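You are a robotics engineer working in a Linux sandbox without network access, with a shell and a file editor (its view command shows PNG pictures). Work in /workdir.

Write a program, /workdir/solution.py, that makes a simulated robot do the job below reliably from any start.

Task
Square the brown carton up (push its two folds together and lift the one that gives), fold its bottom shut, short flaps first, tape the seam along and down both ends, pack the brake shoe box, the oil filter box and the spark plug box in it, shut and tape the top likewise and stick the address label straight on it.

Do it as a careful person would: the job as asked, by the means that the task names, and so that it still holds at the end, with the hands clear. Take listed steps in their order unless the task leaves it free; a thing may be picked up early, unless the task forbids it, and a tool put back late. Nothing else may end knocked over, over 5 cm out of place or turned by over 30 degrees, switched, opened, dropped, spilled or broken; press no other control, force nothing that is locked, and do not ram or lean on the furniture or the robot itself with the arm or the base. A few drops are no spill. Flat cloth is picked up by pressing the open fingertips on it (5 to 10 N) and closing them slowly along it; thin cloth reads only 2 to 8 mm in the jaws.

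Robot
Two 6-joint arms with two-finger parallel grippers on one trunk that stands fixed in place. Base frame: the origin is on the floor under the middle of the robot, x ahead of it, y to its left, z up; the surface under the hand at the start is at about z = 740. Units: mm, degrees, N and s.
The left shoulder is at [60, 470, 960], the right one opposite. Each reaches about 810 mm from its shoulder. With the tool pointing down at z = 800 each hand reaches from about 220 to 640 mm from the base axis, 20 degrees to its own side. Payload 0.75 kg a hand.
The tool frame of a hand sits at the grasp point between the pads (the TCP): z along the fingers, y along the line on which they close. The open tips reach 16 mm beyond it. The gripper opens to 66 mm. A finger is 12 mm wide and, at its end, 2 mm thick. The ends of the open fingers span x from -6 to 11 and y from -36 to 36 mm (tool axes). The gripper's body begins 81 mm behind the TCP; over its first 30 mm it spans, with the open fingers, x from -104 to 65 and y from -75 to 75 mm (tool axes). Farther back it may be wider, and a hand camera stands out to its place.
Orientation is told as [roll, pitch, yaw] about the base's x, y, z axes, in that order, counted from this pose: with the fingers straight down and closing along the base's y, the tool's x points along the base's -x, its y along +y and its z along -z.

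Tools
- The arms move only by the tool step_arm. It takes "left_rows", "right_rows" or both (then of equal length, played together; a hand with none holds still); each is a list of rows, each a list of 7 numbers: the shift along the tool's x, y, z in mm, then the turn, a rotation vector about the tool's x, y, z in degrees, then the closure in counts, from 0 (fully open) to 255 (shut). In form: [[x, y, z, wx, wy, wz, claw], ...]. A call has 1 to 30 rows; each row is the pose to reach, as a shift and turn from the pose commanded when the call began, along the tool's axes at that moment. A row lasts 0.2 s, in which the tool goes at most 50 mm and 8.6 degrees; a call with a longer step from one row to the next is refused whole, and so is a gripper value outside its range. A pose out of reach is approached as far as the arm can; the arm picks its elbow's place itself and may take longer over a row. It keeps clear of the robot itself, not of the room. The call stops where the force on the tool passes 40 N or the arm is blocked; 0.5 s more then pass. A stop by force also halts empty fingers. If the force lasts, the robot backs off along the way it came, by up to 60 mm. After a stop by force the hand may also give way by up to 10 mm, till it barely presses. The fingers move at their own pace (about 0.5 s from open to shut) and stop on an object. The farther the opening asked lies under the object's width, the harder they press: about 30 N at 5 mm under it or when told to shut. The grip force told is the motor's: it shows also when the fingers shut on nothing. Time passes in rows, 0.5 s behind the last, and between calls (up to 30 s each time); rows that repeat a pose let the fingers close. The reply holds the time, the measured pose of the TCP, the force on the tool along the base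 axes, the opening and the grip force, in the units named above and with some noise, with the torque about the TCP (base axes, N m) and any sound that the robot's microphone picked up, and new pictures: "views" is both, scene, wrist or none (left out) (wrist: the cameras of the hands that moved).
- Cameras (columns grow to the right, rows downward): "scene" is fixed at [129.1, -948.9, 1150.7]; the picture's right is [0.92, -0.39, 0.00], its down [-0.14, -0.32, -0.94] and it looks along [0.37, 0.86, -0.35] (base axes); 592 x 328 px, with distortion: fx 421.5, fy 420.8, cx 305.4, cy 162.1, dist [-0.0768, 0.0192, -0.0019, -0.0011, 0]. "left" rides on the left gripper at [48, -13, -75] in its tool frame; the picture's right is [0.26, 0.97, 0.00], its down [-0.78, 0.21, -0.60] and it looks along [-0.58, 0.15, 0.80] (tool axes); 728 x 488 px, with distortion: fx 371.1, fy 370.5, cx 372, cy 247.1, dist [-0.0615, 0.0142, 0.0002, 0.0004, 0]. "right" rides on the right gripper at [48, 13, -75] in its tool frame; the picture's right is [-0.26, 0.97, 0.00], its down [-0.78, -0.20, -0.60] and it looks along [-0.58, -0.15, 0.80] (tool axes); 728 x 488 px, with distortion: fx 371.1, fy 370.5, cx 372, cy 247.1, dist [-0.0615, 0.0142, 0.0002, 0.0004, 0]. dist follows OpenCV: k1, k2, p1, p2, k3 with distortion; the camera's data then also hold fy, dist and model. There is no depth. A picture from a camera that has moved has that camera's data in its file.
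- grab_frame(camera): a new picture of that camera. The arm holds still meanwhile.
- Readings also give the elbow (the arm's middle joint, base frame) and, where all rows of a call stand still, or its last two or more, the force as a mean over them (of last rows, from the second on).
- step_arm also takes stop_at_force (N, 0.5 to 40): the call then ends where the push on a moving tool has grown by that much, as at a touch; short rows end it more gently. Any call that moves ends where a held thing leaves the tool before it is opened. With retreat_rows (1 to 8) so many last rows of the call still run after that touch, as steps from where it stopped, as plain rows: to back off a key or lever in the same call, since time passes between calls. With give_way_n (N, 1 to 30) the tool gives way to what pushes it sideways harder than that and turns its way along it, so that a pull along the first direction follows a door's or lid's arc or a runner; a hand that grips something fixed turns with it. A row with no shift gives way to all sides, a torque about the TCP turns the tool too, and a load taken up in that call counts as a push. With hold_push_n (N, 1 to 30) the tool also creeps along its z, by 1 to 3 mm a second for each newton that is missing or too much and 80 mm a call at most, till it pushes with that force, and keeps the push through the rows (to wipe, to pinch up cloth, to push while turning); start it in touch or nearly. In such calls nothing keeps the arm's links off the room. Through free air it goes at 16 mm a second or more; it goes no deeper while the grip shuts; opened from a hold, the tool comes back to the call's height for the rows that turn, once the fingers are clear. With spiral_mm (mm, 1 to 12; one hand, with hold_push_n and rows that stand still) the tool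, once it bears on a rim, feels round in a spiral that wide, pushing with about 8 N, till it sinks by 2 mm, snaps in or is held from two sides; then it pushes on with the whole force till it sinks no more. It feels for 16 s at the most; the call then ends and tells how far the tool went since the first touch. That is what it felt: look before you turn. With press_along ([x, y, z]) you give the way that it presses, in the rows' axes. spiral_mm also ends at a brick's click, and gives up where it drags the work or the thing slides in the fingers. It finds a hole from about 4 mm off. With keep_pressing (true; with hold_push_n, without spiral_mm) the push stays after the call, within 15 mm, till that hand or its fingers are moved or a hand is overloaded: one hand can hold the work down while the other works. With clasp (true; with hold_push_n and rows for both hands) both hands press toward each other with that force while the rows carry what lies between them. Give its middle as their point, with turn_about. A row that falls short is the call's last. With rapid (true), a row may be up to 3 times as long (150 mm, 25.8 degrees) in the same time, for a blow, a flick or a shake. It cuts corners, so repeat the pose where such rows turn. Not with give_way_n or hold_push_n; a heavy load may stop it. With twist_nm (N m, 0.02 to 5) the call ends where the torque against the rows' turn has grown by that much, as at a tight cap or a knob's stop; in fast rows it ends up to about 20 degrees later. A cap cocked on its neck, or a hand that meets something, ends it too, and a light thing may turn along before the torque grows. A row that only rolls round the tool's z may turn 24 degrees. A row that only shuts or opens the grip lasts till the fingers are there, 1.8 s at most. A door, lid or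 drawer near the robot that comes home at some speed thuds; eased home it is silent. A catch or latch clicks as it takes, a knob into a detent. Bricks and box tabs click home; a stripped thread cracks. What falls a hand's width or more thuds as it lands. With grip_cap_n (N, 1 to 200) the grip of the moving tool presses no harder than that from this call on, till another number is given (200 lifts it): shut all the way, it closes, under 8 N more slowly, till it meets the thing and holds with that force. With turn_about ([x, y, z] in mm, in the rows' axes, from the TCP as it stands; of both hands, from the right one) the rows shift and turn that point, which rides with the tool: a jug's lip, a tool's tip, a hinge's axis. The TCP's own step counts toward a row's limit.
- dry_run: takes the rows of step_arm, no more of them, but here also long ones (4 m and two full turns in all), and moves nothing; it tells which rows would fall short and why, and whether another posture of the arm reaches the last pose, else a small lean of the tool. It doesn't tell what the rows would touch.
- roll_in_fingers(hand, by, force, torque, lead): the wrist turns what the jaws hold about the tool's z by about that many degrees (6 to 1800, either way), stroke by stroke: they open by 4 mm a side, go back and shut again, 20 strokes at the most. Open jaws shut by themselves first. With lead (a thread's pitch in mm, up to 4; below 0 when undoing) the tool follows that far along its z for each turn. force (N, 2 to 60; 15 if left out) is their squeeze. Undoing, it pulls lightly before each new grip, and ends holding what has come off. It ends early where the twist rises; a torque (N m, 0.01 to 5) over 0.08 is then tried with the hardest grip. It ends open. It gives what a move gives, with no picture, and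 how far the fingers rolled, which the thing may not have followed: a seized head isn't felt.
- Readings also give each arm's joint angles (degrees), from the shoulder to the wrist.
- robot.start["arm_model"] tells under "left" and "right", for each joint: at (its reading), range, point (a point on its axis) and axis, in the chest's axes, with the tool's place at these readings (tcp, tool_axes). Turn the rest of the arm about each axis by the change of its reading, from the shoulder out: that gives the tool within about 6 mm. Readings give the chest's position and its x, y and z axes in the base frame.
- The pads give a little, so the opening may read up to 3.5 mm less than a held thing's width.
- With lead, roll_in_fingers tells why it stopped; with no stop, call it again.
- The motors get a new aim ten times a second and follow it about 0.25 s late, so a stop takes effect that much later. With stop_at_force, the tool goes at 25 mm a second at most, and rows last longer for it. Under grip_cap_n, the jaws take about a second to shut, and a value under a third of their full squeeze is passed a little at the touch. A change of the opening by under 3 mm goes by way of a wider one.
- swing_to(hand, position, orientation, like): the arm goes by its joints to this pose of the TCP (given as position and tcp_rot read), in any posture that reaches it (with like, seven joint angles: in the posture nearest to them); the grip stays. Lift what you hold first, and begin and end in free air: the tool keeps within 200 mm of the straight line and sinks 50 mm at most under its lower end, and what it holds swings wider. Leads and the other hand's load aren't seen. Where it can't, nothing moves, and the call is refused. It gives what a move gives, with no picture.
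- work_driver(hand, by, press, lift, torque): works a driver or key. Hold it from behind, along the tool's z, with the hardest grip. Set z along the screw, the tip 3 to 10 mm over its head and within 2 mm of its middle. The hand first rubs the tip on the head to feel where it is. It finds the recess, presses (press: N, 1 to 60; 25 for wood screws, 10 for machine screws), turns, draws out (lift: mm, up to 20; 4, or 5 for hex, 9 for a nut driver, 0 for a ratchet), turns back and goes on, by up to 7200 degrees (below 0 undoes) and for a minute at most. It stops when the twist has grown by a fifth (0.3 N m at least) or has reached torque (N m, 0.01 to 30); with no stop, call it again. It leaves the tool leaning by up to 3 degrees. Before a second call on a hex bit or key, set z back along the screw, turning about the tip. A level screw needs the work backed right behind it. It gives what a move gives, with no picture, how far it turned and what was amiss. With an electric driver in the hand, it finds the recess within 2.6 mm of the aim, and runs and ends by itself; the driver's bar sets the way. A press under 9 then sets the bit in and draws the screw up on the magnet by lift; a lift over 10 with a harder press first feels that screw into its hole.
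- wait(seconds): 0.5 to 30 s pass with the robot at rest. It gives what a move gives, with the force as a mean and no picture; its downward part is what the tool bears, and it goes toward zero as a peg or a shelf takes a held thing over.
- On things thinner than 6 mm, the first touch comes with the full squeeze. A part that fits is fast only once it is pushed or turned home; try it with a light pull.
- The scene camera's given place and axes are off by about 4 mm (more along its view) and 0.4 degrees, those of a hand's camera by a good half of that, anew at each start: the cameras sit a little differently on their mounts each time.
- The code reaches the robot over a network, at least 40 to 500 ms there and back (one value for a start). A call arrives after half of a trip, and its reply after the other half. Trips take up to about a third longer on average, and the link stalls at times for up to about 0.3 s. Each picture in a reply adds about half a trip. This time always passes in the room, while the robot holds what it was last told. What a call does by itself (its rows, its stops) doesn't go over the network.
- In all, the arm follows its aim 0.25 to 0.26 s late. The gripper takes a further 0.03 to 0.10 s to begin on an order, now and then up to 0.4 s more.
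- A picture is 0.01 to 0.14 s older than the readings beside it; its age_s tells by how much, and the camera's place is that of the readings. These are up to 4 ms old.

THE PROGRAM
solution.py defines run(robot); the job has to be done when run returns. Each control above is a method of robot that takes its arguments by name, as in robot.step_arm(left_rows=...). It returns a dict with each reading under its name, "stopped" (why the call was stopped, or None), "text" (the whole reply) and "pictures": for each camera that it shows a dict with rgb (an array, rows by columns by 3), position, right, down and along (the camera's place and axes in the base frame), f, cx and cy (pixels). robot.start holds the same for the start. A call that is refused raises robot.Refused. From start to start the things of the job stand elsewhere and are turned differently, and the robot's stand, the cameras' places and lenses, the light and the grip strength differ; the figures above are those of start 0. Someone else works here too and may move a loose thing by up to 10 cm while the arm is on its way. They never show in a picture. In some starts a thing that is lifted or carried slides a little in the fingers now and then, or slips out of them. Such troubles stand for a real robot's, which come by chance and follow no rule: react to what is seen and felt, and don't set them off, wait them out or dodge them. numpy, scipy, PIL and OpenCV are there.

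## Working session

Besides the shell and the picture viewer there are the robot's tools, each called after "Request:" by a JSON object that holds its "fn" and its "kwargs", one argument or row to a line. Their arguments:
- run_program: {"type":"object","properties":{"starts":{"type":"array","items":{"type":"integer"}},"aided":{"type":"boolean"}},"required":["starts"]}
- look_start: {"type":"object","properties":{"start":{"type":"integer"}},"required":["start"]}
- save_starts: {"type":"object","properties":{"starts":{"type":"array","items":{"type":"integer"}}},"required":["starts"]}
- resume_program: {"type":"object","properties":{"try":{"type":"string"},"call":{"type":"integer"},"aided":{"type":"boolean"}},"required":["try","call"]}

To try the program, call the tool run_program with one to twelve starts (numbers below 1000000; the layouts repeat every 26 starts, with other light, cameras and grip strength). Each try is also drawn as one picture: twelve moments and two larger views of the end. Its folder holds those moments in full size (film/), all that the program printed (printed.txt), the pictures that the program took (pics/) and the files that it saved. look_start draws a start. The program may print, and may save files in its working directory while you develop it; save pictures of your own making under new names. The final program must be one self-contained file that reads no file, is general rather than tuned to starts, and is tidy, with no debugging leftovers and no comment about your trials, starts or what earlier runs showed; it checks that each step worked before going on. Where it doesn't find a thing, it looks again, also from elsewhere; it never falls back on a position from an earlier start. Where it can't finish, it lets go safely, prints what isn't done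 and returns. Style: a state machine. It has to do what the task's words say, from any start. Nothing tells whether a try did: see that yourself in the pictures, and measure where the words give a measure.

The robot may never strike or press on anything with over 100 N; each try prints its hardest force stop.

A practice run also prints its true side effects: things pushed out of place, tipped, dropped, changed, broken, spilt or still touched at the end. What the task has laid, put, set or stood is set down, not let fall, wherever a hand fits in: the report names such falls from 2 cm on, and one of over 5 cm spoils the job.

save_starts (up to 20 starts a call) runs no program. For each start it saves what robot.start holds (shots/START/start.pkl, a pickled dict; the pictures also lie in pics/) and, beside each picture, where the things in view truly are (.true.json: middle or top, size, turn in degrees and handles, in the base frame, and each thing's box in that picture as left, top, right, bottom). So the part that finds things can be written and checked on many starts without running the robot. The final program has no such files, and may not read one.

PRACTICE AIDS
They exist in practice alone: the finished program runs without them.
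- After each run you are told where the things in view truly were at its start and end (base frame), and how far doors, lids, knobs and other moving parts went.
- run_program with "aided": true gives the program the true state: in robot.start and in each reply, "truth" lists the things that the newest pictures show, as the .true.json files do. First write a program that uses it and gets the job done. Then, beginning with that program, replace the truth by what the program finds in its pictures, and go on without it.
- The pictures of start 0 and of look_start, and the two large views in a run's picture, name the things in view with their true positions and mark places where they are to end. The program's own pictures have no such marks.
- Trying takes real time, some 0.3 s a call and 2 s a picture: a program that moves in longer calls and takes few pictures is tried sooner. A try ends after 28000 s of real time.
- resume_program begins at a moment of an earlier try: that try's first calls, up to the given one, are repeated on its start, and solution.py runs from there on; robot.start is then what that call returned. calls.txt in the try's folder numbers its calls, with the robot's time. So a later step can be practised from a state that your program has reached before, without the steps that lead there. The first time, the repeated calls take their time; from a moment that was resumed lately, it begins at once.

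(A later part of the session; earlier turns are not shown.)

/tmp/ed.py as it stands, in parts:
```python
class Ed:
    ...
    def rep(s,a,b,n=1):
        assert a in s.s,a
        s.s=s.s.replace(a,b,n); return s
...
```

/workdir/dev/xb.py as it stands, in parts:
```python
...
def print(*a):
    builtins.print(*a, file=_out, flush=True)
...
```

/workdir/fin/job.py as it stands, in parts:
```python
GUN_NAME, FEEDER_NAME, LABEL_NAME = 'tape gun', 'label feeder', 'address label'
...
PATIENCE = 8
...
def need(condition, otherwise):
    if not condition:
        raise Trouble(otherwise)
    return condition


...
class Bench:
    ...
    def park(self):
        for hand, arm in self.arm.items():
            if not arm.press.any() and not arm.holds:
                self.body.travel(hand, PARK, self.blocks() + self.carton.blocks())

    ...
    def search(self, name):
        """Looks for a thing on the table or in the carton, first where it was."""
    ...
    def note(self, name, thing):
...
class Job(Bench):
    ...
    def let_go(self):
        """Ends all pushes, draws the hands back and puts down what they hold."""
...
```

```bash
cd /workdir/fin; sed -n 1,400p job.py
```

```text
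GUN_NAME, FEEDER_NAME, LABEL_NAME = 'tape gun', 'label feeder', 'address label'
TAPING_SPOT, PACKING_SPOT, SQUARING_SPOT = vec(400, -90), vec(380, -10), vec(410, -170)
TAPING_YAWS, PACKING_YAWS = (-107, -101, -113, -95), (-100, -90, -110)
PATIENCE = 8
SEAM = np.arange(-102.0, 103, 6)
GLANCE_FROM = {'left': vec(-0.25, 0.65, 0.75), 'right': vec(-0.25, -0.65, 0.75)}


def need(condition, otherwise):
    if not condition:
        raise Trouble(otherwise)
    return condition


def effort(steps, carton):
    """What it costs to do these steps with the carton so; infinite if one cannot be done."""
    total = 0.0
    for step in steps:
        total += cost_of(step(carton))
        if total == math.inf:
            break
    return total


class Bench:
    """The robot at its table: where things are, and the moves that the steps of the job have in common."""

    def __init__(self, robot):
        self.body = Body(robot)
        self.eyes, self.arm = Eyes(self.body), self.body.arm
        self.things, self.packed, self.edges, self.carton, self.shunned = {}, {}, [], None, []
        self.hold, self.gun_home, self.gun_left = USUAL_HOLD.copy(), None, None

    def thing(self, name):
        return self.things.get(name) or self.packed[name].at(self.carton.T @ self.packed[name].T)

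    def blocks(self, *without):
        without += tuple(arm.holds for arm in self.arm.values())
        return [b for name in (*self.things, *self.packed) if name not in without for b in self.thing(name).blocks()]

    def planner(self, *without):
        return Planner(self.arm, self.blocks(*without))

    def on_table(self, points):
        """How far points are from the table's edges."""
        return np.min([-apply(inv(edge), points)[..., 0] for edge in self.edges], 0)

    def begin(self, plan, exactly=False):
        """The hands go to the starts of their runs, if need be after the idle ones have made way."""
        blocks = self.blocks() + self.carton.blocks()
        for made_way in (False, True):
            try:
                for hand, run in need(plan, 'the arms find no way to do it').items():
                    self.body.travel(hand, run.q[0], blocks, None if self.arm[hand].holds else run.widths[0])
                return self.body.settle(*plan) if exactly else None
            except NoWay:
                if made_way:
                    raise
                self.park()

    def park(self):
        for hand, arm in self.arm.items():
            if not arm.press.any() and not arm.holds:
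                self.body.travel(hand, PARK, self.blocks() + self.carton.blocks())

    def views_of(self, target, hands=HANDS, ranges=(330, 280, 390), sides=GLANCE_FROM):
        """Pictures of a place from those of these hands that are free, and from the fixed camera."""
        free, plan = [hand for hand, arm in self.arm.items() if not arm.press.any() and not arm.holds], {}
        blocks = self.blocks() + self.carton.blocks() + [b for hand in HANDS if hand not in free for b in self.arm[hand].blocks()]
        for hand in (hand for hand in hands if hand in free):
            run = Planner(self.arm, blocks).viewpoint(hand, target, sides[hand], ranges)
            with contextlib.suppress(NoWay):
                if run:
                    self.begin({hand: run})
                    plan[hand] = self.eyes.look(hand)
        return [*plan.values(), self.eyes.look('scene')]

    def glance(self, aside=NO_PUSH, guesses=()):
        """Looks where the carton is and how it is folded, perhaps as in one of the guesses; gives the pictures."""
        for ranges in ((330, 280, 390), (450, 390, 330)):
            views = self.views_of(self.carton.T[:3, 3] + aside, ranges=ranges)
            carton, fit = find_carton(views, [self.carton, *guesses], solids(self.blocks(*self.packed)))
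            if fit.support > 0.45:
                self.carton = carton
                self.watch(views[-1:])
                return views
        raise Trouble('the carton is not to be seen')

    def watch(self, views):
        """Notes the loose things that someone has moved; gives their names."""
        moved = []
        for name in (name for name in (GUN_NAME, FEEDER_NAME, *BOXES) if name in self.things):
            found = strayed(views, self.things[name], solids(self.blocks(name, LABEL_NAME, 'leaflet', *self.packed) + self.carton.blocks()))
            if found:
                self.note(name, found)
                moved.append(name)
        if GUN_NAME in moved:
            self.gun_home = self.gun_left = self.things[GUN_NAME].T
        return moved

    def approach(self, plan):
        """Goes to the start of a plan, and sees that the carton and the other things are still where they were."""
        self.begin(plan)
        views, around = [self.eyes.look('scene')], solids(self.blocks(*self.packed))
        _, here = fit_carton(views, self.carton, around)
        if here.support < 0.5:
            carton, there = fit_carton(views, self.carton, around, 130)
            if there.support > max(0.55, here.support + 0.2) and apart(carton.T, self.carton.T)[0] > 15:
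                self.carton = carton
                raise Trouble('the carton has been moved')
        for name in self.watch(views):
            raise Trouble(f'the {name} has been moved')

    def search(self, name):
        """Looks for a thing on the table or in the carton, first where it was."""
        thing, around = self.thing(name), solids(self.blocks(name) + self.carton.blocks())
        for target in (thing.T[:3, 3], self.carton.T[:3, 3], vec(380, 250 if name in BOXES else -500, TABLE)):
            views = self.views_of(target, sides={hand: side + EZ for hand, side in GLANCE_FROM.items()})
            if name in BOXES:
                barred = [(self.things[GUN_NAME].T[:3, 3], 200)]
                tries = [find_box(views, box, around, barred) for box in (BOXES[name], *BOXES[name].tumbled())]
            else:
                tries = [locate(views, thing, around, 130, range(-40, 41, 10))]
            found, fit = max(tries, key=lambda pair: pair[1].count * pair[1].support)
            if fit.support > thing.sure and fit.count > 20:
                return self.note(name, found)
        raise Trouble(f'the {name} is not to be seen')

    def note(self, name, thing):
        self.things.pop(name, None)
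        self.packed.pop(name, None)
        if name in BOXES and self.carton.contains(thing.T[:3, 3]):
            self.packed[name] = thing.at(inv(self.carton.T) @ raised(thing.T, max(TABLE + FLOOR - thing.T[2, 3], 0)))
        else:
            self.things[name] = thing
        if name == FEEDER_NAME and LABEL_NAME in self.things:
            self.things[LABEL_NAME] = JUTTING_LABEL.at(thing.T)

    def sight(self, name, hand):
        """The hand's camera tells where exactly a thing is; gives the shift from where it was thought to be, or None."""
        before = self.thing(name)
        thing, fit = locate([self.eyes.look(hand)], before, solids(self.blocks(name) + self.carton.blocks()))
        if fit.support < thing.sure or fit.count < 15:
            return None
        self.note(name, thing)
        return thing.T @ inv(before.T)

    def close_in(self, name, hand, run):
        """Goes to the start of a run that takes hold of a thing, and gives its poses for where the thing proves to be."""
        self.begin({hand: need(run, f'the {name} is out of reach')})
        shift = self.sight(name, hand)
        if shift is None:
            self.search(name)
            raise Trouble(f'the {name} has been moved')
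        return shift @ np.array(run.poses)

    def spots(self, carton, near, yaws):
        """Places where the carton would stand clear, with what speaks against each, the best first."""
        blocks, found = self.blocks(*self.packed), []
        for dx, dy, yaw in itertools.product(range(-80, 81, 20), range(-140, 101, 20), yaws):
            there = carton.moved(*(near + (dx, dy)), carton.yaw + wrap(yaw - carton.yaw, 180))
            gap = min(there.gap(blocks), self.on_table(there.T[:3, 3]) - (58 if carton.shear < 15 else 85))
            if gap > 8 and all(np.linalg.norm(there.T[:2, 3] - place) > 25 for place in self.shunned):
                found.append((math.hypot(dx, dy) / 20 + abs(yaw - yaws[0]) / 5 + max(0, 45 - gap) / 5, there))
        return sorted(found, key=lambda pair: pair[0])

    def best_spot(self, carton, steps, near, yaws):
        tried = ((against + effort(steps, there), there) for against, there in self.spots(carton, near, yaws)[:150])
        good = list(itertools.islice((pair for pair in tried if pair[0] < math.inf), 4))
        return min(need(good, 'there is no place where the arms can work on the carton'), key=lambda pair: pair[0])[1]

    def arrange(self, steps, near, yaws):
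        """Slides the carton to where the steps can be done, unless they can be done where it is."""
        for _ in range(3):
            if effort(steps, self.carton) < math.inf:
                return
            self.slide_to(self.best_spot(self.carton, steps, near, yaws))
        raise Trouble('the carton does not get to where the arms can work on it')

    def sliding(self, goal, pivot, turn):
        """The legs of a slide, with a new pair of walls between the fingertips for each quarter turn: plans and ends."""
        planner, start, legs = self.planner(*self.packed), self.carton.yaw, [(None, self.carton)]
        cuts = sorted((yaw for yaw in range(-585, 586, 90) if 14 < (yaw - start) * np.sign(turn) < abs(turn) - 14), reverse=bool(turn < 0))
        for yaw in (*cuts, start + turn):
            carton, at = legs[-1][1], (pivot if yaw in cuts else goal).T[:2, 3]
            legs.append((planner.slide(carton, *at, wrap(yaw - carton.yaw)), carton.moved(*at, yaw)))
            if not legs[-1][0]:
                return None
        return legs[1:]

    def slide_to(self, goal):
        turn = wrap(goal.yaw - self.carton.yaw)
        roomy = sorted(self.spots(self.carton, TAPING_SPOT, [0])[:24], key=lambda pair: 2 * pair[0] - self.swing_room(pair[1]))
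        pivots = [there for _, there in roomy[::3]] + [self.carton, goal] if abs(turn) > 28 else [goal]
        turns_tried = [turn, turn - math.copysign(360, turn)] if abs(turn) > 150 else [turn]
        legs = next(filter(None, (self.sliding(goal, pivot, turn) for pivot in pivots for turn in turns_tried)), None)
        self.shunned = [] if legs else [*self.shunned, goal.T[:2, 3]]
        for plan, there in need(legs, 'there is no way to slide the carton to its place'):
            self.approach(plan)
            count = len(plan['left'].poses)
            self.body.play(plan, 1, 2, speed=5)
            self.body.play(plan, 3, count - 3)
            self.carton = there
            self.body.play(plan, count - 2, count - 1)
        self.glance()

    def swing_room(self, carton):
        """How much room the carton has to turn where it stands, as far as that matters."""
        column = carton.T[:3, 3] * (1, 1, 0) + np.outer((770, 810, 850), EZ)
        return distances(column, [*self.blocks(*self.packed), ROBOT_STAND], 165, -np.inf).min()

    def tipping(self, end, goal):
        """The best way to bring one end of the carton up, if it can be done ending at the goal: the plan and the path."""
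        planner, best = self.planner(), (math.inf, None, None)
        here, there = (*self.carton.T[:2, 3], 0), (*goal.T[:2, 3], wrap(goal.yaw - self.carton.yaw, 180))
        others = [(x, y, wrap(yaw - self.carton.yaw, 180)) for yaw in (90, 78, 102) for y in (-110, -170, -50) for x in (370, 330, 410, 450)]
        for count, via in enumerate((here, there, *others)):
            for height, to in itertools.product((14, 44), (there, via)):
                against = height / 3 + 25 * (to != there)
                for path in tippings(self.carton, end, via, to, height):
                    plan = planner.carry(path) if against + 20 < best[0] else None
                    best = min(best, (against + cost_of(plan), plan, path), key=lambda option: option[0])
            if best[0] < 45 + 3 * count:
                break
        return best[1:]

    def tip_over(self, end, steps, near, yaws):
        """Lifts the carton, turns it with that end up and sets it down where the steps can be done."""
        here = (*self.carton.T[:2, 3], 0)
        turned = next(tippings(self.carton, end, here, here))[-1].over_table()
        plan, path = self.tipping(end, self.best_spot(turned, steps, near, yaws))
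        if not plan:
            self.slide_to(self.best_spot(self.carton, [], TAPING_SPOT - (30, 20), [-90]))
            raise Trouble('the carton could not be lifted where it stood')
        self.approach(plan)
        count = len(plan['left'].poses)
        self.body.play(plan, 1, 2, speed=4, hold=2)
        self.body.play(plan, 3, count - 4, speed=10)
        self.carton = path[-1].over_table()
        self.body.play(plan, count - 3, count - 1, speed=4)
        self.glance()
        need(end * self.carton.T[2, 1] > 0.9, 'the carton has not come to stand on its end')

    def free_places(self, name, ys, best):
        """Places for a box on the table, well clear of all else; with their costs and the box's rim at each."""
        places, _, rim = footprints(self.thing(name), range(230, 561, 20), ys, range(0, 180, 30), raised(np.eye(4), TABLE + 3))
        rim = rim + TABLE * EZ
        gap = distances(rim, self.blocks(name) + self.carton.blocks() + [ROBOT_STAND], 70, -np.inf).min(1)
        keep = (self.on_table(rim).min(1) > 20) & (gap > 25)
        return places[keep], ((70 - gap) / 6 + np.linalg.norm(places[:, :2, 3] - best, axis=1) / 40)[keep], rim[keep]

    def move_box(self, name, places, costs):
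        """Takes a box from above and sets it down at the best of these places, or else where both hands reach it."""
        box = self.thing(name)
        for places, costs in ((places, costs), self.free_places(name, range(-10, 200, 15), (300, 150))[:2]):
            tried = [(*self.planner(name).shift_box(hand, box, places, costs, self.carton), hand) for hand in HANDS]
            _, pick, put, hand = min(tried, key=lambda option: option[0])
            if pick:
                break
        need(pick, f'there is no way to bring the {name} to its place')
        pick.widths[0] = OPEN
        arm, (over, at, up) = self.arm[hand], self.close_in(name, hand, pick)
        self.body.move({hand: blend(at, over, 0.4)}, widths={hand: pick.widths[1]})
        self.body.settle(hand)
        self.body.move({hand: at}, speed=5)
        box = self.thing(name)
        need(abs(self.body.grip(hand, SHUT) - box.size[1]) < 7, f'the fingers have missed the {name}')
        held = box.at(inv(pick.grip))
        arm.holds, arm.held, arm.load = name, held.blocks(), (0.1, 10 * EZ)
        try:
            self.body.move({hand: up})
            self.begin({hand: put})
            need(arm.width > box.size[1] - 7, f'the {name} has slipped out of the fingers')
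            self.body.move({hand: put.poses[1]})
            self.body.settle(hand)
            self.body.move({hand: put.poses[2]}, speed=5)
        except Trouble:
            if arm.width > box.size[1] - 7:
                self.body.move({hand: raised(arm.goal, 20)})
                self.body.travel(hand, pick.q[2], self.blocks() + self.carton.blocks())
                self.body.move({hand: [up, raised(at, 2)]})
            raise
        landed = put.poses[2] @ held.T
        self.note(name, box.at(pose((*landed[:2, 3], TABLE + (landed[2, 3] > TABLE + 20) * (landed[2, 3] - TABLE - 3)), rz(heading(landed[:3, 0])))))
        arm.empty()
        self.body.grip(hand, put.widths[2])
        self.body.move({hand: put.poses[0]})
        self.body.grip(hand, OPEN)
        if self.sight(name, hand) is None:
            self.search(name)

    def set_aside(self):
        """Boxes that lie where the carton or the hands will be are moved away."""
        zones = [(TAPING_SPOT, 175), (PACKING_SPOT, 185)]
        if self.carton.shear < 60:
            zones += [(apply(self.carton.T, (-235, 0, 0))[:2], 105), (SQUARING_SPOT + (0, 235), 105)]

        def freedom(points):
            return np.min([np.linalg.norm(points[..., :2] - middle, axis=-1) - radius for middle, radius in zones], 0)

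        for name in (name for name in BOXES if name in self.things):
            for _ in range(2):
                if freedom(self.things[name].rim()).min() < 0:
                    places, costs, rim = self.free_places(name, range(150, 451, 20), (360, 280))
                    free = freedom(rim).min(1)
                    self.move_box(name, places[free > 10], (costs + np.maximum(50 - free, 0) / 10)[free > 10])

    def take_gun(self):
        arm = self.arm['right']
        pick = self.planner(GUN_NAME).pick_gun(self.things[GUN_NAME].T)
        if pick:
            pick.widths[0] = OPEN
        over, at, *lift = self.close_in(GUN_NAME, 'right', pick)
        self.body.move({'right': blend(at, over, 0.5)}, widths={'right': 54})
        self.body.settle('right')
        self.body.move({'right': at}, speed=6)
        need(16 < self.body.grip('right', SHUT) < 28, 'the fingers have missed the tape gun')
        found = self.things.pop(GUN_NAME).T
        if apart(found, self.gun_left)[0] > 22:
            self.gun_home = found
        arm.holds, arm.load = GUN_NAME, (0.25, 0 * EZ)
        self.body.move({'right': lift[:-1]}, speed=10)
        arm.load = (0.46, 110 * EZ)
        self.body.move({'right': lift[-1]}, speed=10)
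        self.hold = np.append(USUAL_HOLD[:3], (self.hold[3], 0))
        self.see_gun((8, 0.6, 5, 10, 5))

    def see_gun(self, doubt=(5, 0.6, 3, 3, 4)):
        """The right hand's camera tells how the gun sits in the fingers."""
        arm = self.arm['right']
        need(arm.width > 14, 'the tape gun has slipped out of the fingers')
        found, fit = fit_hold(self.eyes.look('right'), arm.actual, arm.width, self.hold, doubt)
        if fit.count > 20:
            self.hold = found
        arm.held, arm.point = GUN.at(gun_in_hand(self.hold)).blocks(), apply(gun_in_hand(self.hold), ROLLER)

    def carry_gun(self, goal):
        blocks = self.carton.blocks() + self.arm['left'].blocks()
        run = need(self.planner().carry_gun(goal, self.hold, blocks), 'there is no way for the tape gun')
        self.body.move({'right': run.poses}, speed=16, turn=5)
        self.body.settle('right')
        self.see_gun((5, 0.6, 3, 7, 4))

    def lay_gun(self):
        arm, planner = self.arm['right'], self.planner()
        self.carry_gun(need(planner.lay_gun(self.gun_home, self.hold), 'there is no way to lay the tape gun down').poses[0])
        run = need(planner.lay_gun(self.gun_home, self.hold, arm.q), 'there is no way to lay the tape gun down')
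        self.body.move({'right': run.poses[:2]})
        arm.load = (0.25, 0 * EZ)
        self.body.move({'right': run.poses[2:]}, speed=10)
        self.leave_gun()

    def leave_gun(self):
        """The right hand comes away from the gun, which lies on the table, and sees where it is."""
        arm = self.arm['right']
        arm.empty()
        self.things[GUN_NAME] = GUN.at(self.gun_home)
        self.body.grip('right', OPEN)
        self.body.move({'right': raised(arm.goal, 80)}, speed=12)
        if self.sight(GUN_NAME, 'right') is None:
            self.search(GUN_NAME)
        self.gun_left = self.things[GUN_NAME].T

    def lift_off(self, hand, height=30.0):
        self.body.move(press={hand: NO_PUSH})
        self.body.move({hand: raised(self.arm[hand].goal, height)})

    def feel_table(self, plan):
        """Each hand, over the table at its run's second pose, touches it; the run is raised or lowered to suit."""
        poses = {hand: run.poses[1] for hand, run in plan.items()}

        def height(T):
            return apply(T, np.array(list(itertools.product((-1.5, 8.5), (-2, 2), [15]))))[:, 2].min() - TABLE

        for depth in (4, 8, 12):
            self.body.move({hand: raised(T, -height(T) - depth) for hand, T in poses.items()}, speed=2, hold=1)
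            if all(self.arm[hand].lag()[2] > 2 for hand in plan):
                break
        for hand, run in plan.items():
            level = height(self.arm[hand].actual)
            run.poses = [raised(T, level) for T in run.poses]


class Job(Bench):
    """The state machine. Each state does one step, checks it and gives the next; after trouble it is entered again."""

    def __init__(self, robot):
        super().__init__(robot)
        self.taped_walls, self.bare, self.squeeze = {BOTTOM: set(), TOP: set()}, {BOTTOM: SEAM, TOP: SEAM}, 22.0
        self.label_grip, self.label_place, self.labelled = None, None, False
        self.troubles = collections.Counter()

    @property
    def end(self):
        return TOP if self.carton.T[2, 1] > 0 else BOTTOM

    def survey(self):
        views = []
```

```bash
cd /workdir/fin; sed -n 400,800p job.py
```

```text
        views = []
        self.body.travel('right', PARK, UNSEEN, OPEN)
        for hand in HANDS:
            for q in SURVEY[hand]:
                self.body.travel(hand, vec(*q), UNSEEN, OPEN)
                views.append(self.eyes.look(hand))
            self.body.travel(hand, PARK, UNSEEN)
        views.append(self.eyes.look('scene'))
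        self.eyes.learn_cameras(views)
        flat = FLAT.at(pose((*thickest(views, 'card', TABLE + 8, 240), TABLE), rz(-60)))
        things = {'carton': locate(views[-1:], flat, (), 80, range(-90, 90, 10), 12)[0]}
        self.eyes.calibrate(views, things, (70, 45, 25, 14), 14)
        things[GUN_NAME], things[FEEDER_NAME] = find_gun(views)[0], find_feeder(views)[0]
        for name, box in BOXES.items():
            things[name] = find_box(views, box, (), [(things[GUN_NAME].T[:3, 3], 200)])[0]
        need(self.eyes.calibrate(views, things, (20, 12, 8, 5, 3, 3), 7) > 0.55, 'the pictures do not agree')
        self.carton = Carton(things.pop('carton').T).over_table()
        self.things, self.edges = things, find_table(views)
        things[LABEL_NAME] = JUTTING_LABEL.at(things[FEEDER_NAME].T)
        things['leaflet'] = find_leaflet(views, self.blocks() + self.carton.blocks())
        for name in (GUN_NAME, FEEDER_NAME, *BOXES):
            if locate(views, things[name])[1].support < things[name].sure:
                self.search(name)
        self.gun_home = self.gun_left = things[GUN_NAME].T
        return self.make_room

    def make_room(self):
        self.set_aside()
        return self.square

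    def square(self):
        for good_enough in (30, 45, 60, 90):
            if self.carton.shear > 15 or not self.drag_flat(good_enough):
                break
        plan = self.planner().square(self.carton, self.squeeze)
        self.approach(plan)
        self.body.play(plan, 1, 1, speed=6)
        if self.carton.shear < 15:
            self.feel_table(plan)
        self.body.play(plan, 1, 2, speed=5)
        flat = self.span()
        self.body.play(plan, 3, 4, speed=5, hold=3)
        self.body.play(plan, 5, 5, speed=5)
        if self.carton.shear < 10 and flat - self.span() < 6:
            self.body.move({hand: run.poses[3] for hand, run in plan.items()}, {hand: run.pushes[5] for hand, run in plan.items()})
            self.body.move({hand: run.poses[0] for hand, run in plan.items()}, dict.fromkeys(HANDS, NO_PUSH))
            self.squeeze = min(self.squeeze + 2.5, 27)
            raise Trouble('the carton has not opened')
        self.body.play(plan, 6, 14, speed=7, hold=5)
        self.body.play(plan, 15, 19, speed=8)
        self.carton = Carton(pose(self.carton.wall('front')[:3, 3], rz(self.carton.yaw)) @ pose(75 * EZ), 86).over_table()
        self.glance()
        need(self.carton.shear > 76, 'the carton has not stayed square')
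        return self.stand

    def span(self):
        """The distance between the fingertips of the two hands."""
        return np.linalg.norm(np.subtract(*(apply(arm.actual, (-1.5, 0, 15)) for arm in self.arm.values())))

    def drag_flat(self, good_enough):
        """Draws the flat carton toward a better place for squaring it up; tells whether there was one."""
        planner = self.planner()
        now = cost_of(planner.square(self.carton)) + abs(self.carton.yaw + 93) / 2
        if now < good_enough:
            return False
        goal = self.best_spot(self.carton, [planner.square], SQUARING_SPOT, (-93, -87, -99))
        goal = goal.moved(*goal.T[:2, 3], -93 + wrap(goal.yaw + 93, 180))
        if now < cost_of(planner.square(goal)) + 15:
            return False
        here, turn = self.carton.T[:2, 3], wrap(goal.yaw - self.carton.yaw)
        shift = goal.T[:2, 3] - here
        legs = [(*(here + shift * (x, y)), share * turn) for x in (1, 0.5) for y in (1, 0.5, 0) for share in (1, 0.5, 0)]
        legs.sort(key=lambda leg: np.linalg.norm(goal.T[:2, 3] - leg[:2]) + 4 * abs(turn - leg[2]))
        plan, leg = next(((plan, leg) for leg in legs for plan in [planner.drag(self.carton, *leg)] if plan), (None, None))
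        self.approach(plan)
        count = len(plan['right'].poses)
        self.body.play(plan, 1, 1, speed=4, hold=2)
        self.body.play(plan, 2, count - 2, speed=7)
        self.body.catch_up(*plan)
        self.carton = self.carton.moved(leg[0], leg[1], self.carton.yaw + leg[2])
        self.body.move(press=dict.fromkeys(plan, NO_PUSH))
        self.body.play(plan, count - 1, count - 1)
        self.glance()
        return True

    def tacked(self, end):
        """Whether the long flaps stay down."""
        return min(self.carton.flaps[side, end] for side in LONG_SIDES) > 80

    def strip_start(self, carton, end):
        """Where the next strip begins: a little before the first bare place that it can cover."""
        bare = self.bare[end] * (seam(carton)[:3, 0] @ carton.T[:3, 0])
        return float(np.clip(min(bare[bare > -25], default=100) - 35, -55, 45))

    def taping(self, end):
        """The steps that the next strip of tape takes, the cheapest to plan first."""
        with_gun, planner = self.planner(GUN_NAME, *self.packed), self.planner(*self.packed)
        return [lambda k: with_gun.tape(k.folded(SIDES, end, 90), self.strip_start(k, end), self.hold),
                lambda k: with_gun.brace(k.folded(SIDES, end, 90)),
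                planner.hold if self.tacked(end) else lambda k: planner.long_flaps(k.folded(SHORT_SIDES, end, 88), end)]

    def shutting(self, end):
        return self.taping(end) + [lambda k: self.planner(*self.packed).short_flaps(k, end)]

    def stand(self):
        if self.carton.T[2, 1] > -0.9:
            self.tip_over(BOTTOM, self.shutting(BOTTOM), TAPING_SPOT, TAPING_YAWS)
        return self.fold_short

    def fold_short(self):
        end = self.end
        self.arrange(self.shutting(end), TAPING_SPOT, TAPING_YAWS)
        plan = self.planner(*self.packed).short_flaps(self.carton, end)
        self.approach(plan)
        self.body.play(plan, 1, 7, speed=7)
        self.carton = self.carton.folded(SHORT_SIDES, end, 88)
        with contextlib.suppress(Stopped):
            self.body.play(plan, 8, 8, widths=dict.fromkeys(HANDS, 17), speed=7, hold=2)
        pinched = max(arm.width for arm in self.arm.values()) < 30
        with contextlib.suppress(Stopped):
            self.body.move({h: run.poses[7] for h, run in plan.items()}, dict.fromkeys(HANDS, NO_PUSH), dict.fromkeys(HANDS, OPEN), speed=7)
        self.body.move({h: [run.poses[6], raised(run.poses[6], 30)] for h, run in plan.items()}, dict.fromkeys(HANDS, NO_PUSH), speed=10)
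        self.glance()
        need(pinched, 'a short flap has not been folded far enough')
        return self.fold_long

    def fold_long(self):
        end = self.end
        self.arrange(self.taping(end), TAPING_SPOT, TAPING_YAWS)
        plan = self.planner(*self.packed).long_flaps(self.carton.folded(SHORT_SIDES, end, 88), end)
        self.approach(plan)
        self.body.play(plan, 1, 4, speed=6)
        if max(arm.lag() @ -unit(arm.press) for arm in self.arm.values()) > 22:
            self.fails(self.fold_long, 'a short flap stands in the way')
            self.let_go()
            self.glance()
            return self.fold_short
        self.body.play(plan, 5, 7, speed=6)
        self.carton = self.carton.folded(SIDES, end, 90)
        need(max(arm.lag()[2] for arm in self.arm.values()) < 12, 'the long flaps do not lie flat')
        self.lift_off('right', 60)
        self.glance()
        return self.tape

    def tape(self):
        """One strip, from the top over the edge that faces the right hand and down that wall."""
        end = self.end
        if not self.arm['left'].press.any():
            self.arrange(self.taping(end), TAPING_SPOT, TAPING_YAWS)
            plan = self.planner(*self.packed).hold(self.carton)
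            self.approach(plan)
            self.body.play(plan, 1, 2, speed=5)
        face, first = seam(self.carton), self.strip_start(self.carton, end)
        stages = strip(first)

        def roll(stage, play=None, braced=False, **how):
            """Plays a stage; the gun's play in the fingers changes to `play` on the way."""
            poses, pushes = [], []
            plays = np.linspace(self.hold[4], self.hold[4] if play is None else play, len(stage))
            for (x, z, lean, down, inward), self.hold[4] in zip(stage, plays):
                poses.append(gun_on(face, x, z, lean) @ inv(gun_in_hand(self.hold)))
                pushes.append(-down * EZ - inward * face[:3, 0])
            against = {'left': [-push - 0.3 * np.linalg.norm(push) * EZ for push in pushes]} if braced else {}
            self.body.move({'right': poses}, {'right': pushes, **against}, **how)

        self.take_gun()
        self.carry_gun(need(self.planner(*self.packed).tape(self.carton, first, self.hold), 'the tape gun does not reach the seam')['right'].poses[0])
        roll(stages['hover'])
        hanging, arm = self.hold[4], self.arm['right']
        roll(stages['land'], PLAY_ON_TOP, speed=4, turn=2)
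        for x, z, *rest in stages['along']:
            self.see_gun()
            resting = apply(inv(face) @ arm.actual, arm.point)[2]
            roll([(x, np.clip(resting, z - 8, z + 4), *rest)], speed=4)
        roll(stages['over'], hanging, speed=4, turn=2)
        self.see_gun()
        roll(stages['round'], speed=3)
        self.lift_off('left')
        brace = self.planner(*self.packed).brace(self.carton)
        self.begin(brace)
        self.body.play(brace, 1, 1, speed=5)
        roll(stages['against'], PLAY_ON_WALL, True, speed=3, turn=2)
        self.see_gun()
        roll(stages['down'], braced=True, speed=3)
        roll(stages['cut'], braced=True, speed=4, turn=2)
        self.body.move(press=dict.fromkeys(HANDS, NO_PUSH))
        roll(stages['away'], speed=6)
        self.body.play(brace, 0, 0)
        self.lay_gun()
        return self.check_tape

    def check_tape(self):
        end, near = self.end, self.carton.facing('right', SHORT_SIDES)
        self.carton, *guesses = (self.carton.folded(LONG_SIDES, end, angle) for angle in (44, 90, 10))
        views = self.glance(seam(self.carton)[:3, :3] @ vec(70, 0, 20), guesses)
        if not self.tacked(end):
            return self.fold_long
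        face = seam(self.carton)
        ahead = round(face[:3, 0] @ self.carton.T[:3, 0])
        self.bare[end] = self.bare[end][~tape_at(views, face, np.outer(ahead * self.bare[end], EX))]
        if tape_at(views, face, vec(113.5, 0, 0) - np.outer((12, 20, 28, 36), EZ)).all() and not (ahead * self.bare[end] > -25).any():
            self.taped_walls[end].add(near)
        else:
            self.fails(self.tape, 'the strip of tape is not complete')
            return self.tape
        if len(self.bare[end]):
            self.taped_walls[end] = {near}
        return self.turn if len(self.taped_walls[end]) == 1 else self.flip if end == BOTTOM else self.take_label

    def turn(self):
        """Half a turn brings the other end of the seam round to the right hand."""
        done = self.taped_walls[self.end]
        if self.carton.facing('right', SHORT_SIDES) in done or abs(wrap(self.carton.yaw - TAPING_YAWS[0], 180)) > 40:
            yaw = TAPING_YAWS[0] + 180 * ('right' in done)
            self.slide_to(self.best_spot(self.carton.moved(*self.carton.T[:2, 3], yaw), self.taping(self.end), TAPING_SPOT, TAPING_YAWS))
            return self.turn
        return self.tape

    def packing(self):
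        """The steps that packing takes: getting at the boxes that are still outside, and into the carton."""
        def fetch(name, carton):
            return next(self.planner(name, *self.packed).pick_box('left', self.thing(name), carton.folded(LONG_SIDES, TOP, -32)), None)

        planner = self.planner(*self.packed)
        return [planner.reach_inside, *[functools.partial(fetch, name) for name in BOXES if name not in self.packed], planner.spread]

    def flip(self):
        if self.carton.T[2, 1] < 0.9:
            self.tip_over(TOP, self.packing(), PACKING_SPOT, PACKING_YAWS)
        return self.spread

    def spread(self):
        self.arrange(self.packing(), PACKING_SPOT, PACKING_YAWS)
        plan = self.planner(*self.packed).spread(self.carton)
        self.approach(plan)
        self.body.play(plan, 1, 6, speed=6, hold=2)
        self.body.play(plan, 7, 9)
        self.carton = self.carton.folded(LONG_SIDES, TOP, -32)
        self.glance()
        need(max(self.carton.flaps[side, TOP] for side in LONG_SIDES) < -18, 'the long flaps have not stayed apart')
        return self.pack

    def pack(self):
        for name in BOXES:
            box = self.thing(name)
            rim = apply(inv(seam(self.carton)), box.rim())
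            if name not in self.packed or room_in_carton(rim, box.T[2, 3] + box.size[2])[1].min() < -4:
                self.arrange(self.packing()[:-1], PACKING_SPOT, PACKING_YAWS)
                others = [self.thing(mate) for mate in self.packed if mate != name]
                self.move_box(name, *places_in(self.carton, name, self.thing(name), others))
                return self.pack
        return self.fold_short

    def laying(self, carton, hand, grip):
        """The best way to lay the label, held so, on one half of the top: the plan and the place."""
        planner = self.planner(LABEL_NAME, *self.packed)
        places = [seam(carton) @ pose(0 * EX, rz(180 * (hand == 'right'))) @ pose((-20, side, 0)) for side in (-29, 29)]
        return min(((planner.lay_label(hand, place, grip, carton), place) for place in places), key=lambda pair: cost_of(pair[0]))

    def pinching(self, carton):
        """The best way to take the label so that it can be laid: the plan and the grip."""
        planner, best = self.planner(LABEL_NAME, *self.packed), (math.inf, None, None)
        for grip, hand in itertools.product(itertools.product((0, -15, 15, -30, 30), (1, -1)), HANDS):
            pinch = planner.pinch_label(hand, self.things[FEEDER_NAME].T @ LABEL, grip, carton)
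            if cost_of(pinch) < best[0]:
                best = min(best, (pinch.cost + cost_of(self.laying(carton, hand, grip)[0]), {hand: pinch}, grip), key=lambda option: option[0])
        return best[1:]

    def take_label(self):
        feeder = self.things[FEEDER_NAME]
        views = self.views_of(apply(feeder.T @ LABEL, (-30, 0, 0)), ['left'], (220, 280, 340), {'left': vec(-0.5, 0.3, 0.8)})
        feeder, fit = locate(views[:1], feeder, solids(self.carton.blocks()))
        self.note(FEEDER_NAME, feeder) if fit.support > feeder.sure else self.search(FEEDER_NAME)
        self.arrange([lambda k: self.pinching(k)[0]], TAPING_SPOT - (0, 40), (*PACKING_YAWS, -80))
        plan, self.label_grip = self.pinching(self.carton)
        self.approach(plan)
        hand, = plan
        self.body.play(plan, 1, 1)
        self.body.settle(hand)
        self.body.play(plan, 2, 2, speed=4)
        self.body.grip(hand, SHUT)
        self.body.play(plan, 3, 5, speed=5)
        _, fit = locate([self.eyes.look('scene')], FLAT_LABEL.at(self.things[FEEDER_NAME].T @ LABEL), solids(self.carton.blocks()))
        need(fit.support < 0.7 or fit.count < 25, 'the label has stayed on its feeder')
        del self.things[LABEL_NAME]
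        self.arm[hand].holds, self.arm[hand].held = LABEL_NAME, [part((-35, 42), (-30, 30), (15, 110))]
        return self.stick_label

    def stick_label(self):
        hand = next((hand for hand in HANDS if self.arm[hand].holds), None)
        if not hand:
            return self.press_label
        plan, self.label_place = self.laying(self.carton, hand, self.label_grip)
        mate = other(hand)
        bring, press = ({h: need(plan, 'there is no way to lay the label')[h]} for h in (hand, mate))
        self.approach(bring)
        self.body.play(bring, 1, 1, speed=5)
        self.arm[hand].empty()
        self.body.grip(hand, 12)
        self.body.travel(mate, plan[mate].q[1], self.blocks() + self.carton.blocks(), SHUT)
        self.body.settle(mate)
        self.body.play(press, 2, 3, speed=5)
        self.body.play(bring, 3, 5, speed=4)
        self.body.play(press, 4, 5)
        return self.press_label

    def press_label(self):
        self.park()
        for x in (-14, -44, 45):
            dab = self.planner().dab(apply(self.label_place, (x, 0, 0)), self.carton)
            self.begin(dab)
            self.body.play(dab, 1, 4, speed=5)
        views = self.glance()
        label, fit = locate(views, FLAT_LABEL.at(self.label_place), (), 40, range(-20, 21, 5), 5)
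        self.label_place = label.T if fit.support > 0.3 else self.label_place
        need(fit.support > 0.5, 'the label is not to be seen flat on the carton')
        self.labelled = abs(wrap(heading(label.T[:3, 0]) - self.carton.yaw, 180)) < 10
        return self.finish

    def finish(self):
        off, turned = apart(self.things[GUN_NAME].T, self.gun_home)
        if off > 35 or turned > 20:
            self.fails(self.finish, 'the tape gun is not at its place')
            self.take_gun()
            self.lay_gun()
            return self.finish
        self.park()

    def let_go(self):
        """Ends all pushes, draws the hands back and puts down what they hold."""
        right = self.arm['right']
        dropped = right.holds == GUN_NAME and right.width < 14
        for arm in self.arm.values():
            if arm.holds not in (GUN_NAME, LABEL_NAME) or arm is right and dropped:
                arm.empty()
        if dropped:
            self.things[GUN_NAME] = GUN.at(self.gun_home)
        self.body.move(press=dict.fromkeys(HANDS, NO_PUSH))
        for hand, arm in self.arm.items():
            with contextlib.suppress(Trouble):
                if not arm.holds and arm.width > 5:
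                    self.body.grip(hand, min(arm.width + 12, OPEN))
                self.body.move({hand: [raised(arm.goal, 6) @ pose(-8 * EZ), raised(arm.goal, 45) @ pose(-20 * EZ)]})
        if dropped:
            self.leave_gun()
        elif right.holds == GUN_NAME:
            self.see_gun((8, 0.6, 5, 10, 5))
            self.lay_gun()

    def fails(self, state, why):
        """Counts a state's troubles; too many end the job."""
        print(f'{state.__name__}: {why}')
        self.troubles[state.__name__] += 1

    def recover(self, state):
        """After trouble the hands let go and the carton is looked at; gives the state to go on with."""
        for _ in range(3):
            try:
                self.let_go()
                break
            except Trouble as why:
                print(f'letting go: {why}')
        with contextlib.suppress(Trouble):
            if state not in (self.survey, self.fold_long, self.tape):
                self.glance()
            if state not in (self.survey, self.pack):
                self.set_aside()
        return self.check_tape if state in (self.fold_long, self.tape) else state

    def undone(self):
        """What is still to do."""
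        done = {'squaring the carton up': self.carton and self.carton.shear > 76,
                'shutting and taping the bottom': len(self.taped_walls[BOTTOM]) == 2,
                **{f'packing the {name}': name in self.packed for name in BOXES},
                'shutting and taping the top': len(self.taped_walls[TOP]) == 2, 'sticking the label on straight': self.labelled}
        return [step for step, is_done in done.items() if not is_done]

    def run(self, state):
        while state and self.troubles[state.__name__] < PATIENCE:
            try:
                state = self.enter(state)
            except Exception as why:
                self.fails(state, why)
                state = self.recover(state)
        if state and self.carton:
            with contextlib.suppress(Trouble):
                self.let_go()
                self.park()
        print('Not done: ' + ', '.join(self.undone()) if self.undone() else 'The carton is packed, taped and labelled.')

    def enter(self, state):
        return state()


def run(robot):
    job = Job(robot)
    job.run(job.survey)
```

```bash
kill 9743 9755 9756; sleep 1; ps aux | grep python | head; cat /workdir/dev/wrap.py
```

```text
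agent     9743  0.0  0.0      0     0 ?        ZN   14:01   0:00 [python3.13] <defunct>
agent     9755 84.9  0.0      0     0 ?        ZN   14:01 226:31 [python3.13] <defunct>
agent     9756  5.2  0.0      0     0 ?        ZN   14:01  13:59 [python3.13] <defunct>
agent    12394  0.0  0.0   4320  2640 ?        S    18:28   0:00 grep python


# ---- dev wrapper (not part of the final program)
import pickle, zlib, base64, io, time, traceback, sys
np.set_printoptions(suppress=True, precision=1, linewidth=200)
LOG = open('out.txt', 'w'); DET = open('det.txt', 'w')
PATIENCE = 3
STOP_AT = globals().get('STOP_AT'); CK = globals().get('CK')
def log(*a): print(*a, file=LOG, flush=True); print(*a, file=DET, flush=True)
class D: n = 0; t = 0; truth = {}; fresh = {}; robot = None; pics = []
class Pk(pickle.Pickler):
    def persistent_id(s, o):
        if isinstance(o, type) and globals().get(o.__name__) is o: return o.__name__
        if o is D.robot: return 'ROBOT'
class Un(pickle.Unpickler):
    def persistent_load(s, p): return D.robot if p == 'ROBOT' else globals()[p]
def dump(o, name):
    f = io.BytesIO(); Pk(f).dump(o); open(name, 'wb').write(zlib.compress(f.getvalue()))
_call, _look, _fit_carton, _fit_hold, _locate = Body.call, Eyes.look, fit_carton, fit_hold, locate
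def call(s, name, **a):
    try: r = _call(s, name, **a)
    except NoWay as e: log('  REFUSED', str(e)[:200]); raise
    D.n += 1; D.t = r.get('t', D.t)
    if name == 'grab_frame':
        for t in r.get('truth') or []: D.truth[t['name']] = D.fresh[t['name']] = t
    else:
        D.fresh = {}
        hs = [h for h in HANDS if h + '_rows' in a or a.get('hand') == h]
        who = '>'.join(f'{f.name}:{f.lineno}' for f in traceback.extract_stack()[:-1] if f.name not in ('call', 'send', 'run', 'enter', '<module>', 'play') and 'solution' in f.filename)
        snd = ' '.join(l for l in r['text'].splitlines() if l.startswith('heard'))
        D.pending = (hs, f'{D.n} t{D.t:.0f} {who} rows{len(a.get(hs[0] + "_rows", []))} {snd} {r["stopped"] or ""}', r)
        odd = [l for l in r['text'].splitlines() if 'joints allow' not in l and not l.startswith(('left_', 'right_', 't:', 'chest', 'heard', 'stopped'))]
        if odd and globals().get('ODD', 1): print('   TEXT', ' // '.join(odd)[:400], file=DET)
        if r['stopped']: log(f'  #{D.n} STOP {r["stopped"][:110]} in {who}')
        D.body = s
    return r
D.pending = None
def flush():
    if D.pending:
        hs, line, r = D.pending; D.pending = None
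        print(line, *[f'| {h[0]} at{apply(D.body.arm[h].actual, D.body.arm[h].point).round()} lag{D.body.arm[h].lag()} p{D.body.arm[h].press} F{np.round(r[h + "_force"])} w{D.body.arm[h].width}' for h in hs], file=DET, flush=True)
def call2(s, name, **a):
    flush(); return call(s, name, **a)
Body.call = call2
def look(s, c):
    v = _look(s, c); v.n = D.n
    dump(dict(n=D.n, camera=c, T=v.T, robot=v.robot, open=getattr(v, 'open', 0), q=getattr(v, 'q', 0), truth=dict(D.fresh),
              tool={h: (a.actual, a.width) for h, a in s.body.arm.items()}, carton=D.job.carton, things=D.job.things, packed=D.job.packed, hold=D.job.hold), f'v{D.n:03d}.pk')
    return v
Eyes.look = look
def kerr(k):
    out = []
    for name, t in D.fresh.items():
        w = name.split()
        if name == 'brown carton': out.insert(0, f'front{k.wall("front")[:3, 3] - t["centre"]}')
        elif name == 'brown carton left wall': out.append(f'shear {k.shear:.0f}/{t["now"]:.0f}')
        elif name == 'brown carton back wall': out.insert(0, f'back{k.wall("back")[:3, 3] - t["centre"]}')
        elif name.endswith('flap') and (w[3] == 'top') == (k.T[2, 1] > 0): out.append(f'{w[2][0]}{w[3][0]} {k.flaps[w[2], TOP if w[3] == "top" else BOTTOM]:.0f}/{t["now"]:.0f}')
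    return f'({k.T[0, 3]:.0f},{k.T[1, 3]:.0f},{k.yaw:.0f}) ' + ' '.join(out)
def terr(name, th):
    t = D.truth.get('red tape gun' if name == GUN_NAME else name)
    return f'{name[:5]}{th.T[:2, 3].round()}' + (f'{np.append(th.T[:2, 3] - t["centre"][:2], wrap(heading(th.T[:3, 0]) - t["yaw"], 90))}' if t and 'yaw' in t else '')
def fit_carton(views, carton, around, radius=0.0):
    k, f = _fit_carton(views, carton, around, radius)
    if len(views) > 1 or radius: log(f'  #{D.n} fit_carton r{radius} {f.support:.2f} n{f.count} moved {k.T[:2, 3] - carton.T[:2, 3]} {wrap(k.yaw - carton.yaw):.0f}', kerr(k))
    return k, f
def locate(views, thing, *a):
    t, f = _locate(views, thing, *a)
    if thing.looks is FLAT_LABEL.looks: log(f'  #{D.n} label {f.support:.2f} n{f.count} shift', (inv(thing.T) @ t.T)[:2, 3], f'{wrap(heading(t.T[:3, 0]) - heading(thing.T[:3, 0])):.1f}')
    return t, f
def fit_hold(view, tool, width, hold, doubt):
    h, f = _fit_hold(view, tool, width, hold, doubt); t = D.fresh.get('red tape gun')
    log(f'  #{D.n} hold {h} {f.support:.2f} n{f.count}', (apply(tool @ gun_in_hand(h), (0, 0, 29)) - t['centre']) if t else ''); return h, f
_span = Job.span
def span(s):
    r = _span(s); log(f'  #{D.n} span {r:.1f}'); return r
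Job.span = span
_sight = Bench.sight
def sight(s, name, hand):
    r = _sight(s, name, hand); log(f'  #{D.n} sight', terr(name, s.thing(name)), 'NONE' if r is None else ''); return r
Bench.sight = sight
_strayed = strayed
def strayed(views, thing, around):
    r = _strayed(views, thing, around)
    if r: log(f'  #{D.n} STRAYED', thing.T[:2, 3], r.T[:2, 3])
    return r
def enter(s, state):
    flush(); name = state.__name__
    dump((s, name, D.n), f'ck{D.n:03d}_{name}.pk'); log(f'#{D.n} t{D.t:.0f} cpu{time.process_time():.0f} == {name}')
    if STOP_AT and STOP_AT(s, name): raise SystemExit
    try: return state()
    except Trouble as e:
        log(f'  #{D.n} TROUBLE', e, '>'.join(f'{f.name}:{f.lineno}' for f in traceback.extract_tb(sys.exc_info()[2])[1:])); raise
    except Exception: log('  CRASH', traceback.format_exc()[-700:]); raise
    finally:
        if name == 'survey' and s.carton: D.fresh = D.truth; log('  ', kerr(s.carton)[:70], *[terr(n, t) for n, t in s.things.items() if n != LABEL_NAME])
Job.enter = enter
def run(robot):
    D.robot = robot
    if CK: job, name, D.n = Un(io.BytesIO(zlib.decompress(base64.b64decode(CK)))).load()
    else: job, name = Job(robot), 'survey'
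    D.job = job
    try: globals().get('EXPERIMENT', lambda j, n: j.run(getattr(j, n)))(job, name)
    except SystemExit: pass
    except Exception: log(traceback.format_exc()[-900:])
    flush(); log(f'#{D.n} t{D.t:.0f} cpu{time.process_time():.0f} END')
```

```bash
cd /workdir/dev; cat ed.py; cat > t_tmp.py <<'EOF'
from ed import Ed
with Ed('job.py') as e:
    e.rep("""        self.note(FEEDER_NAME, feeder) if fit.support > feeder.sure else self.search(FEEDER_NAME)
""", """        if fit.support > feeder.sure:
            self.note(FEEDER_NAME, feeder)
        else:
            self.search(FEEDER_NAME)
""")
    e.rep("need(fit.support < 0.7 or fit.count < 25, 'the label has stayed on its feeder')", "need(fit.support < 0.65 or fit.count < 14, 'the label has stayed on its feeder')")
    e.rep("""            except Trouble as why:
                print(f'letting go: {why}')
        with contextlib.suppress(Trouble):
            if state not in""", """            except Exception as why:
                print(f'letting go: {why}')
        with contextlib.suppress(Exception):
            if state not in""")
    e.rep("""        while state and self.troubles[state.__name__] < PATIENCE:
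            try:
""", """        visits = collections.Counter()
        while state and self.troubles[state.__name__] < PATIENCE and visits[state.__name__] < 4 * PATIENCE + 8:
            visits[state.__name__] += 1
            try:
""")
    e.rep("""            with contextlib.suppress(Trouble):
                self.let_go()
                self.park()""", """            with contextlib.suppress(Exception):
                self.let_go()
                self.park()""")
EOF
python3 t_tmp.py; cat dry2.py | head -120
```

```text
class Ed:
    def __init__(s,f): s.f='/workdir/fin/'+f if '/' not in f else f; s.s=open(s.f).read()
    def rep(s,a,b,n=1):
        assert a in s.s,a
        s.s=s.s.replace(a,b,n); return s
    def between(s,a,b,new):
        i=s.s.index(a); j=s.s.index(b,i) if b else len(s.s); s.s=s.s[:i]+new+s.s[j:]; return s
    def __enter__(s): return s
    def __exit__(s,e,*a):
        if e is None: open(s.f,'w').write(s.s)
# kinematic dry run with stubbed perception: dry2.py starts...
import sys,os,pickle,time,traceback,json,types
os.environ['OMP_NUM_THREADS']=os.environ['OPENBLAS_NUM_THREADS']='1'
for f in 'kin vis geo pln mot per cal obj eye way job'.split(): exec(compile(open(f'/workdir/fin/{f}.py').read(),f'/workdir/fin/{f}.py','exec'))
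np.set_printoptions(suppress=True, precision=1, linewidth=200)
VERB='-v' in sys.argv
class Fake:
    class Refused(Exception): pass
    def __init__(s,n):
        s.start=pickle.load(open(f'/workdir/shots/{n}/start.pkl','rb')); s.n=s.pics=s.t=0
        s.T={h:read_pose(h,s.start) for h in HANDS}; s.q={h:joints(h,s.start) for h in HANDS}; s.w=dict(left=66,right=66)
    def reply(s):
        s.n+=1; r=dict(stopped=None,text='')
        for h in HANDS:
            r[h+'_position']=s.T[h][:3,3]; r[h+'_tcp_rot']=to_rpy(s.T[h][:3,:3]); r[h+'_gripper_width']=s.w[h]; r[h+'_joint angles']=np.insert(s.q[h]*SIGN[h],2,0)
        return r
    def step_arm(s,left_rows=None,right_rows=None):
        for h,rows in (('left',left_rows),('right',right_rows)):
            if rows:
                a=s.job.arm[h]; T0=s.T[h]
                for r in rows:
                    s.T[h]=T0@pose(r[:3],expm(r[3:6])); q=ik(SHOULDER[h],s.T[h],s.q[h]); s.q[h]=s.q[h] if q is None else q
                s.w[h]=max(66*(1-rows[-1][6]/255),s.job.between if s.job.between and h==s.job.who else 0)
        s.t+=.2*len(left_rows or right_rows)+.8; return s.reply()
    def swing_to(s,hand,position,orientation,like):
        s.T[hand]=pose(position,from_rpy(orientation)); s.q[hand]=np.delete(like,2)*SIGN[hand]; return s.reply()
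GOOD=types.SimpleNamespace(support=.9,count=99)
fit_carton=lambda v,k,a,r=0:(k,GOOD); locate=lambda v,t,*a:(t,types.SimpleNamespace(support=.6,count=99)); strayed=lambda *a:None; fit_hold=lambda v,T,w,h,d:(np.append(h[:4],h[4] or -3.5),GOOD)
find_carton=lambda v,g,a:(g[1] if len(g)>1 else g[0],GOOD)
tape_at=lambda v,f,P:(P[:,0]>-60)
Body.settle=lambda s,*a,**k:None; Arm.lag=lambda s:np.zeros(3)
def look(s,c): s.body.robot.pics+=1
Eyes.look=look
def layout(n):
    T={}
    for c in ('left','right','scene'):
        d=json.load(open(f'/workdir/shots/{n}/pics/000_{c}.true.json'))
        for t in (d if isinstance(d,list) else d['things']): T[t['name']]=t
    p=f'/workdir/dev/truth/{n}.pkl'
    if os.path.exists(p): T.update(pickle.load(open(p,'rb')))
    return T
class Dry(Job):
    between=who=None
    def survey(s):
        p=f'/workdir/dev/truth/seen{s.n}.pkl'
        if os.path.exists(p):
            K,T,s.edges=pickle.load(open(p,'rb')); M={GUN_NAME:GUN,'label feeder':FEEDER,LABEL_NAME:JUTTING_LABEL,'leaflet':LEAFLET,**BOXES}
            s.carton=Carton(K); s.things={n:M[n].at(T[n]) for n in T}; s.gun_left=s.gun_home=T[GUN_NAME]
            for h in HANDS: s.body.travel(h,PARK,UNSEEN,OPEN)
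            return s.make_room
        T=layout(s.n); P=lambda t,off=0:pose([*t['centre'][:2],740],rz(t['yaw']))@pose([off,0,0])
        s.carton=Carton(P(T['brown carton'],75)).over_table(); F=P(T['label feeder'])
        s.things={GUN_NAME:GUN.at(P(T['red tape gun'])),'label feeder':FEEDER.at(F),LABEL_NAME:JUTTING_LABEL.at(F),**{b:BOXES[b].at(P(T[b])) for b in BOXES}}
        if 'leaflet' in T: s.things['leaflet']=LEAFLET.at(P(T['leaflet'])@pose((0,-96,0),rz(90)))
        s.gun_left=s.gun_home=s.things[GUN_NAME].T; a,b=T.get('edges',(max(190,F[0,3]-320),F[1,3]+330))
        s.edges=[pose((a,0,740),rz(180)),pose((0,b,740),rz(90))]
        for h in HANDS: s.body.travel(h,PARK,UNSEEN,OPEN)
        return s.make_room
    def feel_table(s,plan): pass
    sp=0
    def span(s): s.sp-=12; return s.sp
    def close_in(s,name,hand,run):
        r=super().close_in(name,hand,run); s.between,s.who=(22 if name==GUN_NAME else BOXES[name].size[1]),hand
        if name in BOXES: s.line+=f'({name[0]}{hand[0]})'
        return r
    def sight(s,name,hand):
        if name in s.packed: T=inv(seam(s.carton))@s.thing(name).T; s.line+=f'<{T[0,3]:.0f},{T[1,3]:.0f},{heading(T[:3,0])%180:.0f}>'
        s.between=None; return np.eye(4)
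    def slide_to(s,g): s.line+=f'[slide {g.T[0,3]:.0f},{g.T[1,3]:.0f},{g.yaw:.0f}]'; super().slide_to(g)
    def drag_flat(s,ok): r=super().drag_flat(ok); g=s.carton; s.line+=f'[drag {g.T[0,3]:.0f},{g.T[1,3]:.0f},{g.yaw:.0f}]'*r; return r
    def tip_over(s,*a): super().tip_over(*a); g=s.carton; s.line+=f'[to {g.T[0,3]:.0f},{g.T[1,3]:.0f},{g.yaw:.0f}]'
    def enter(s,state):
        t=time.time(); s.line+=' '+state.__name__[:7]; s.k=getattr(s,'k',0)+1; pickle.dump(s,open(f'/tmp/dj/{s.n}_{state.__name__}.pkl','wb'))
        try: return state()
        finally:
            if time.time()-t>25: s.line+=f'<{time.time()-t:.0f}s>'
def one(n):
    R=Fake(n); J=R.job=Dry(R); J.n=n; J.line=''; t=time.time(); st=J.survey
    try:
        while st: st=J.enter(st)
        J.line+=' OK'
    except Exception as e:
        tb=traceback.extract_tb(sys.exc_info()[2]); J.line+=f'\n   FAIL {e!r} '+'>'.join(f'{f.name}:{f.lineno}' for f in tb[2:])
    line=J.line.replace(' survey make_ro',' ').replace(' make_ro','').replace(' check_t','').replace(' fold_sh fold_lo tape',' F').replace(' turn tape','')
    print(n,line,f'| calls {R.n} pics {R.pics} sim {R.t:.0f} cpu {time.time()-t:.0f}',flush=True); return J
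if __name__=='__main__':
    from multiprocessing import Pool
    def job(n): one(n)
    with Pool(int(os.environ.get("NP",2))) as p: p.map(job,[int(a) for a in sys.argv[1:] if a[0]!='-'],1)
```

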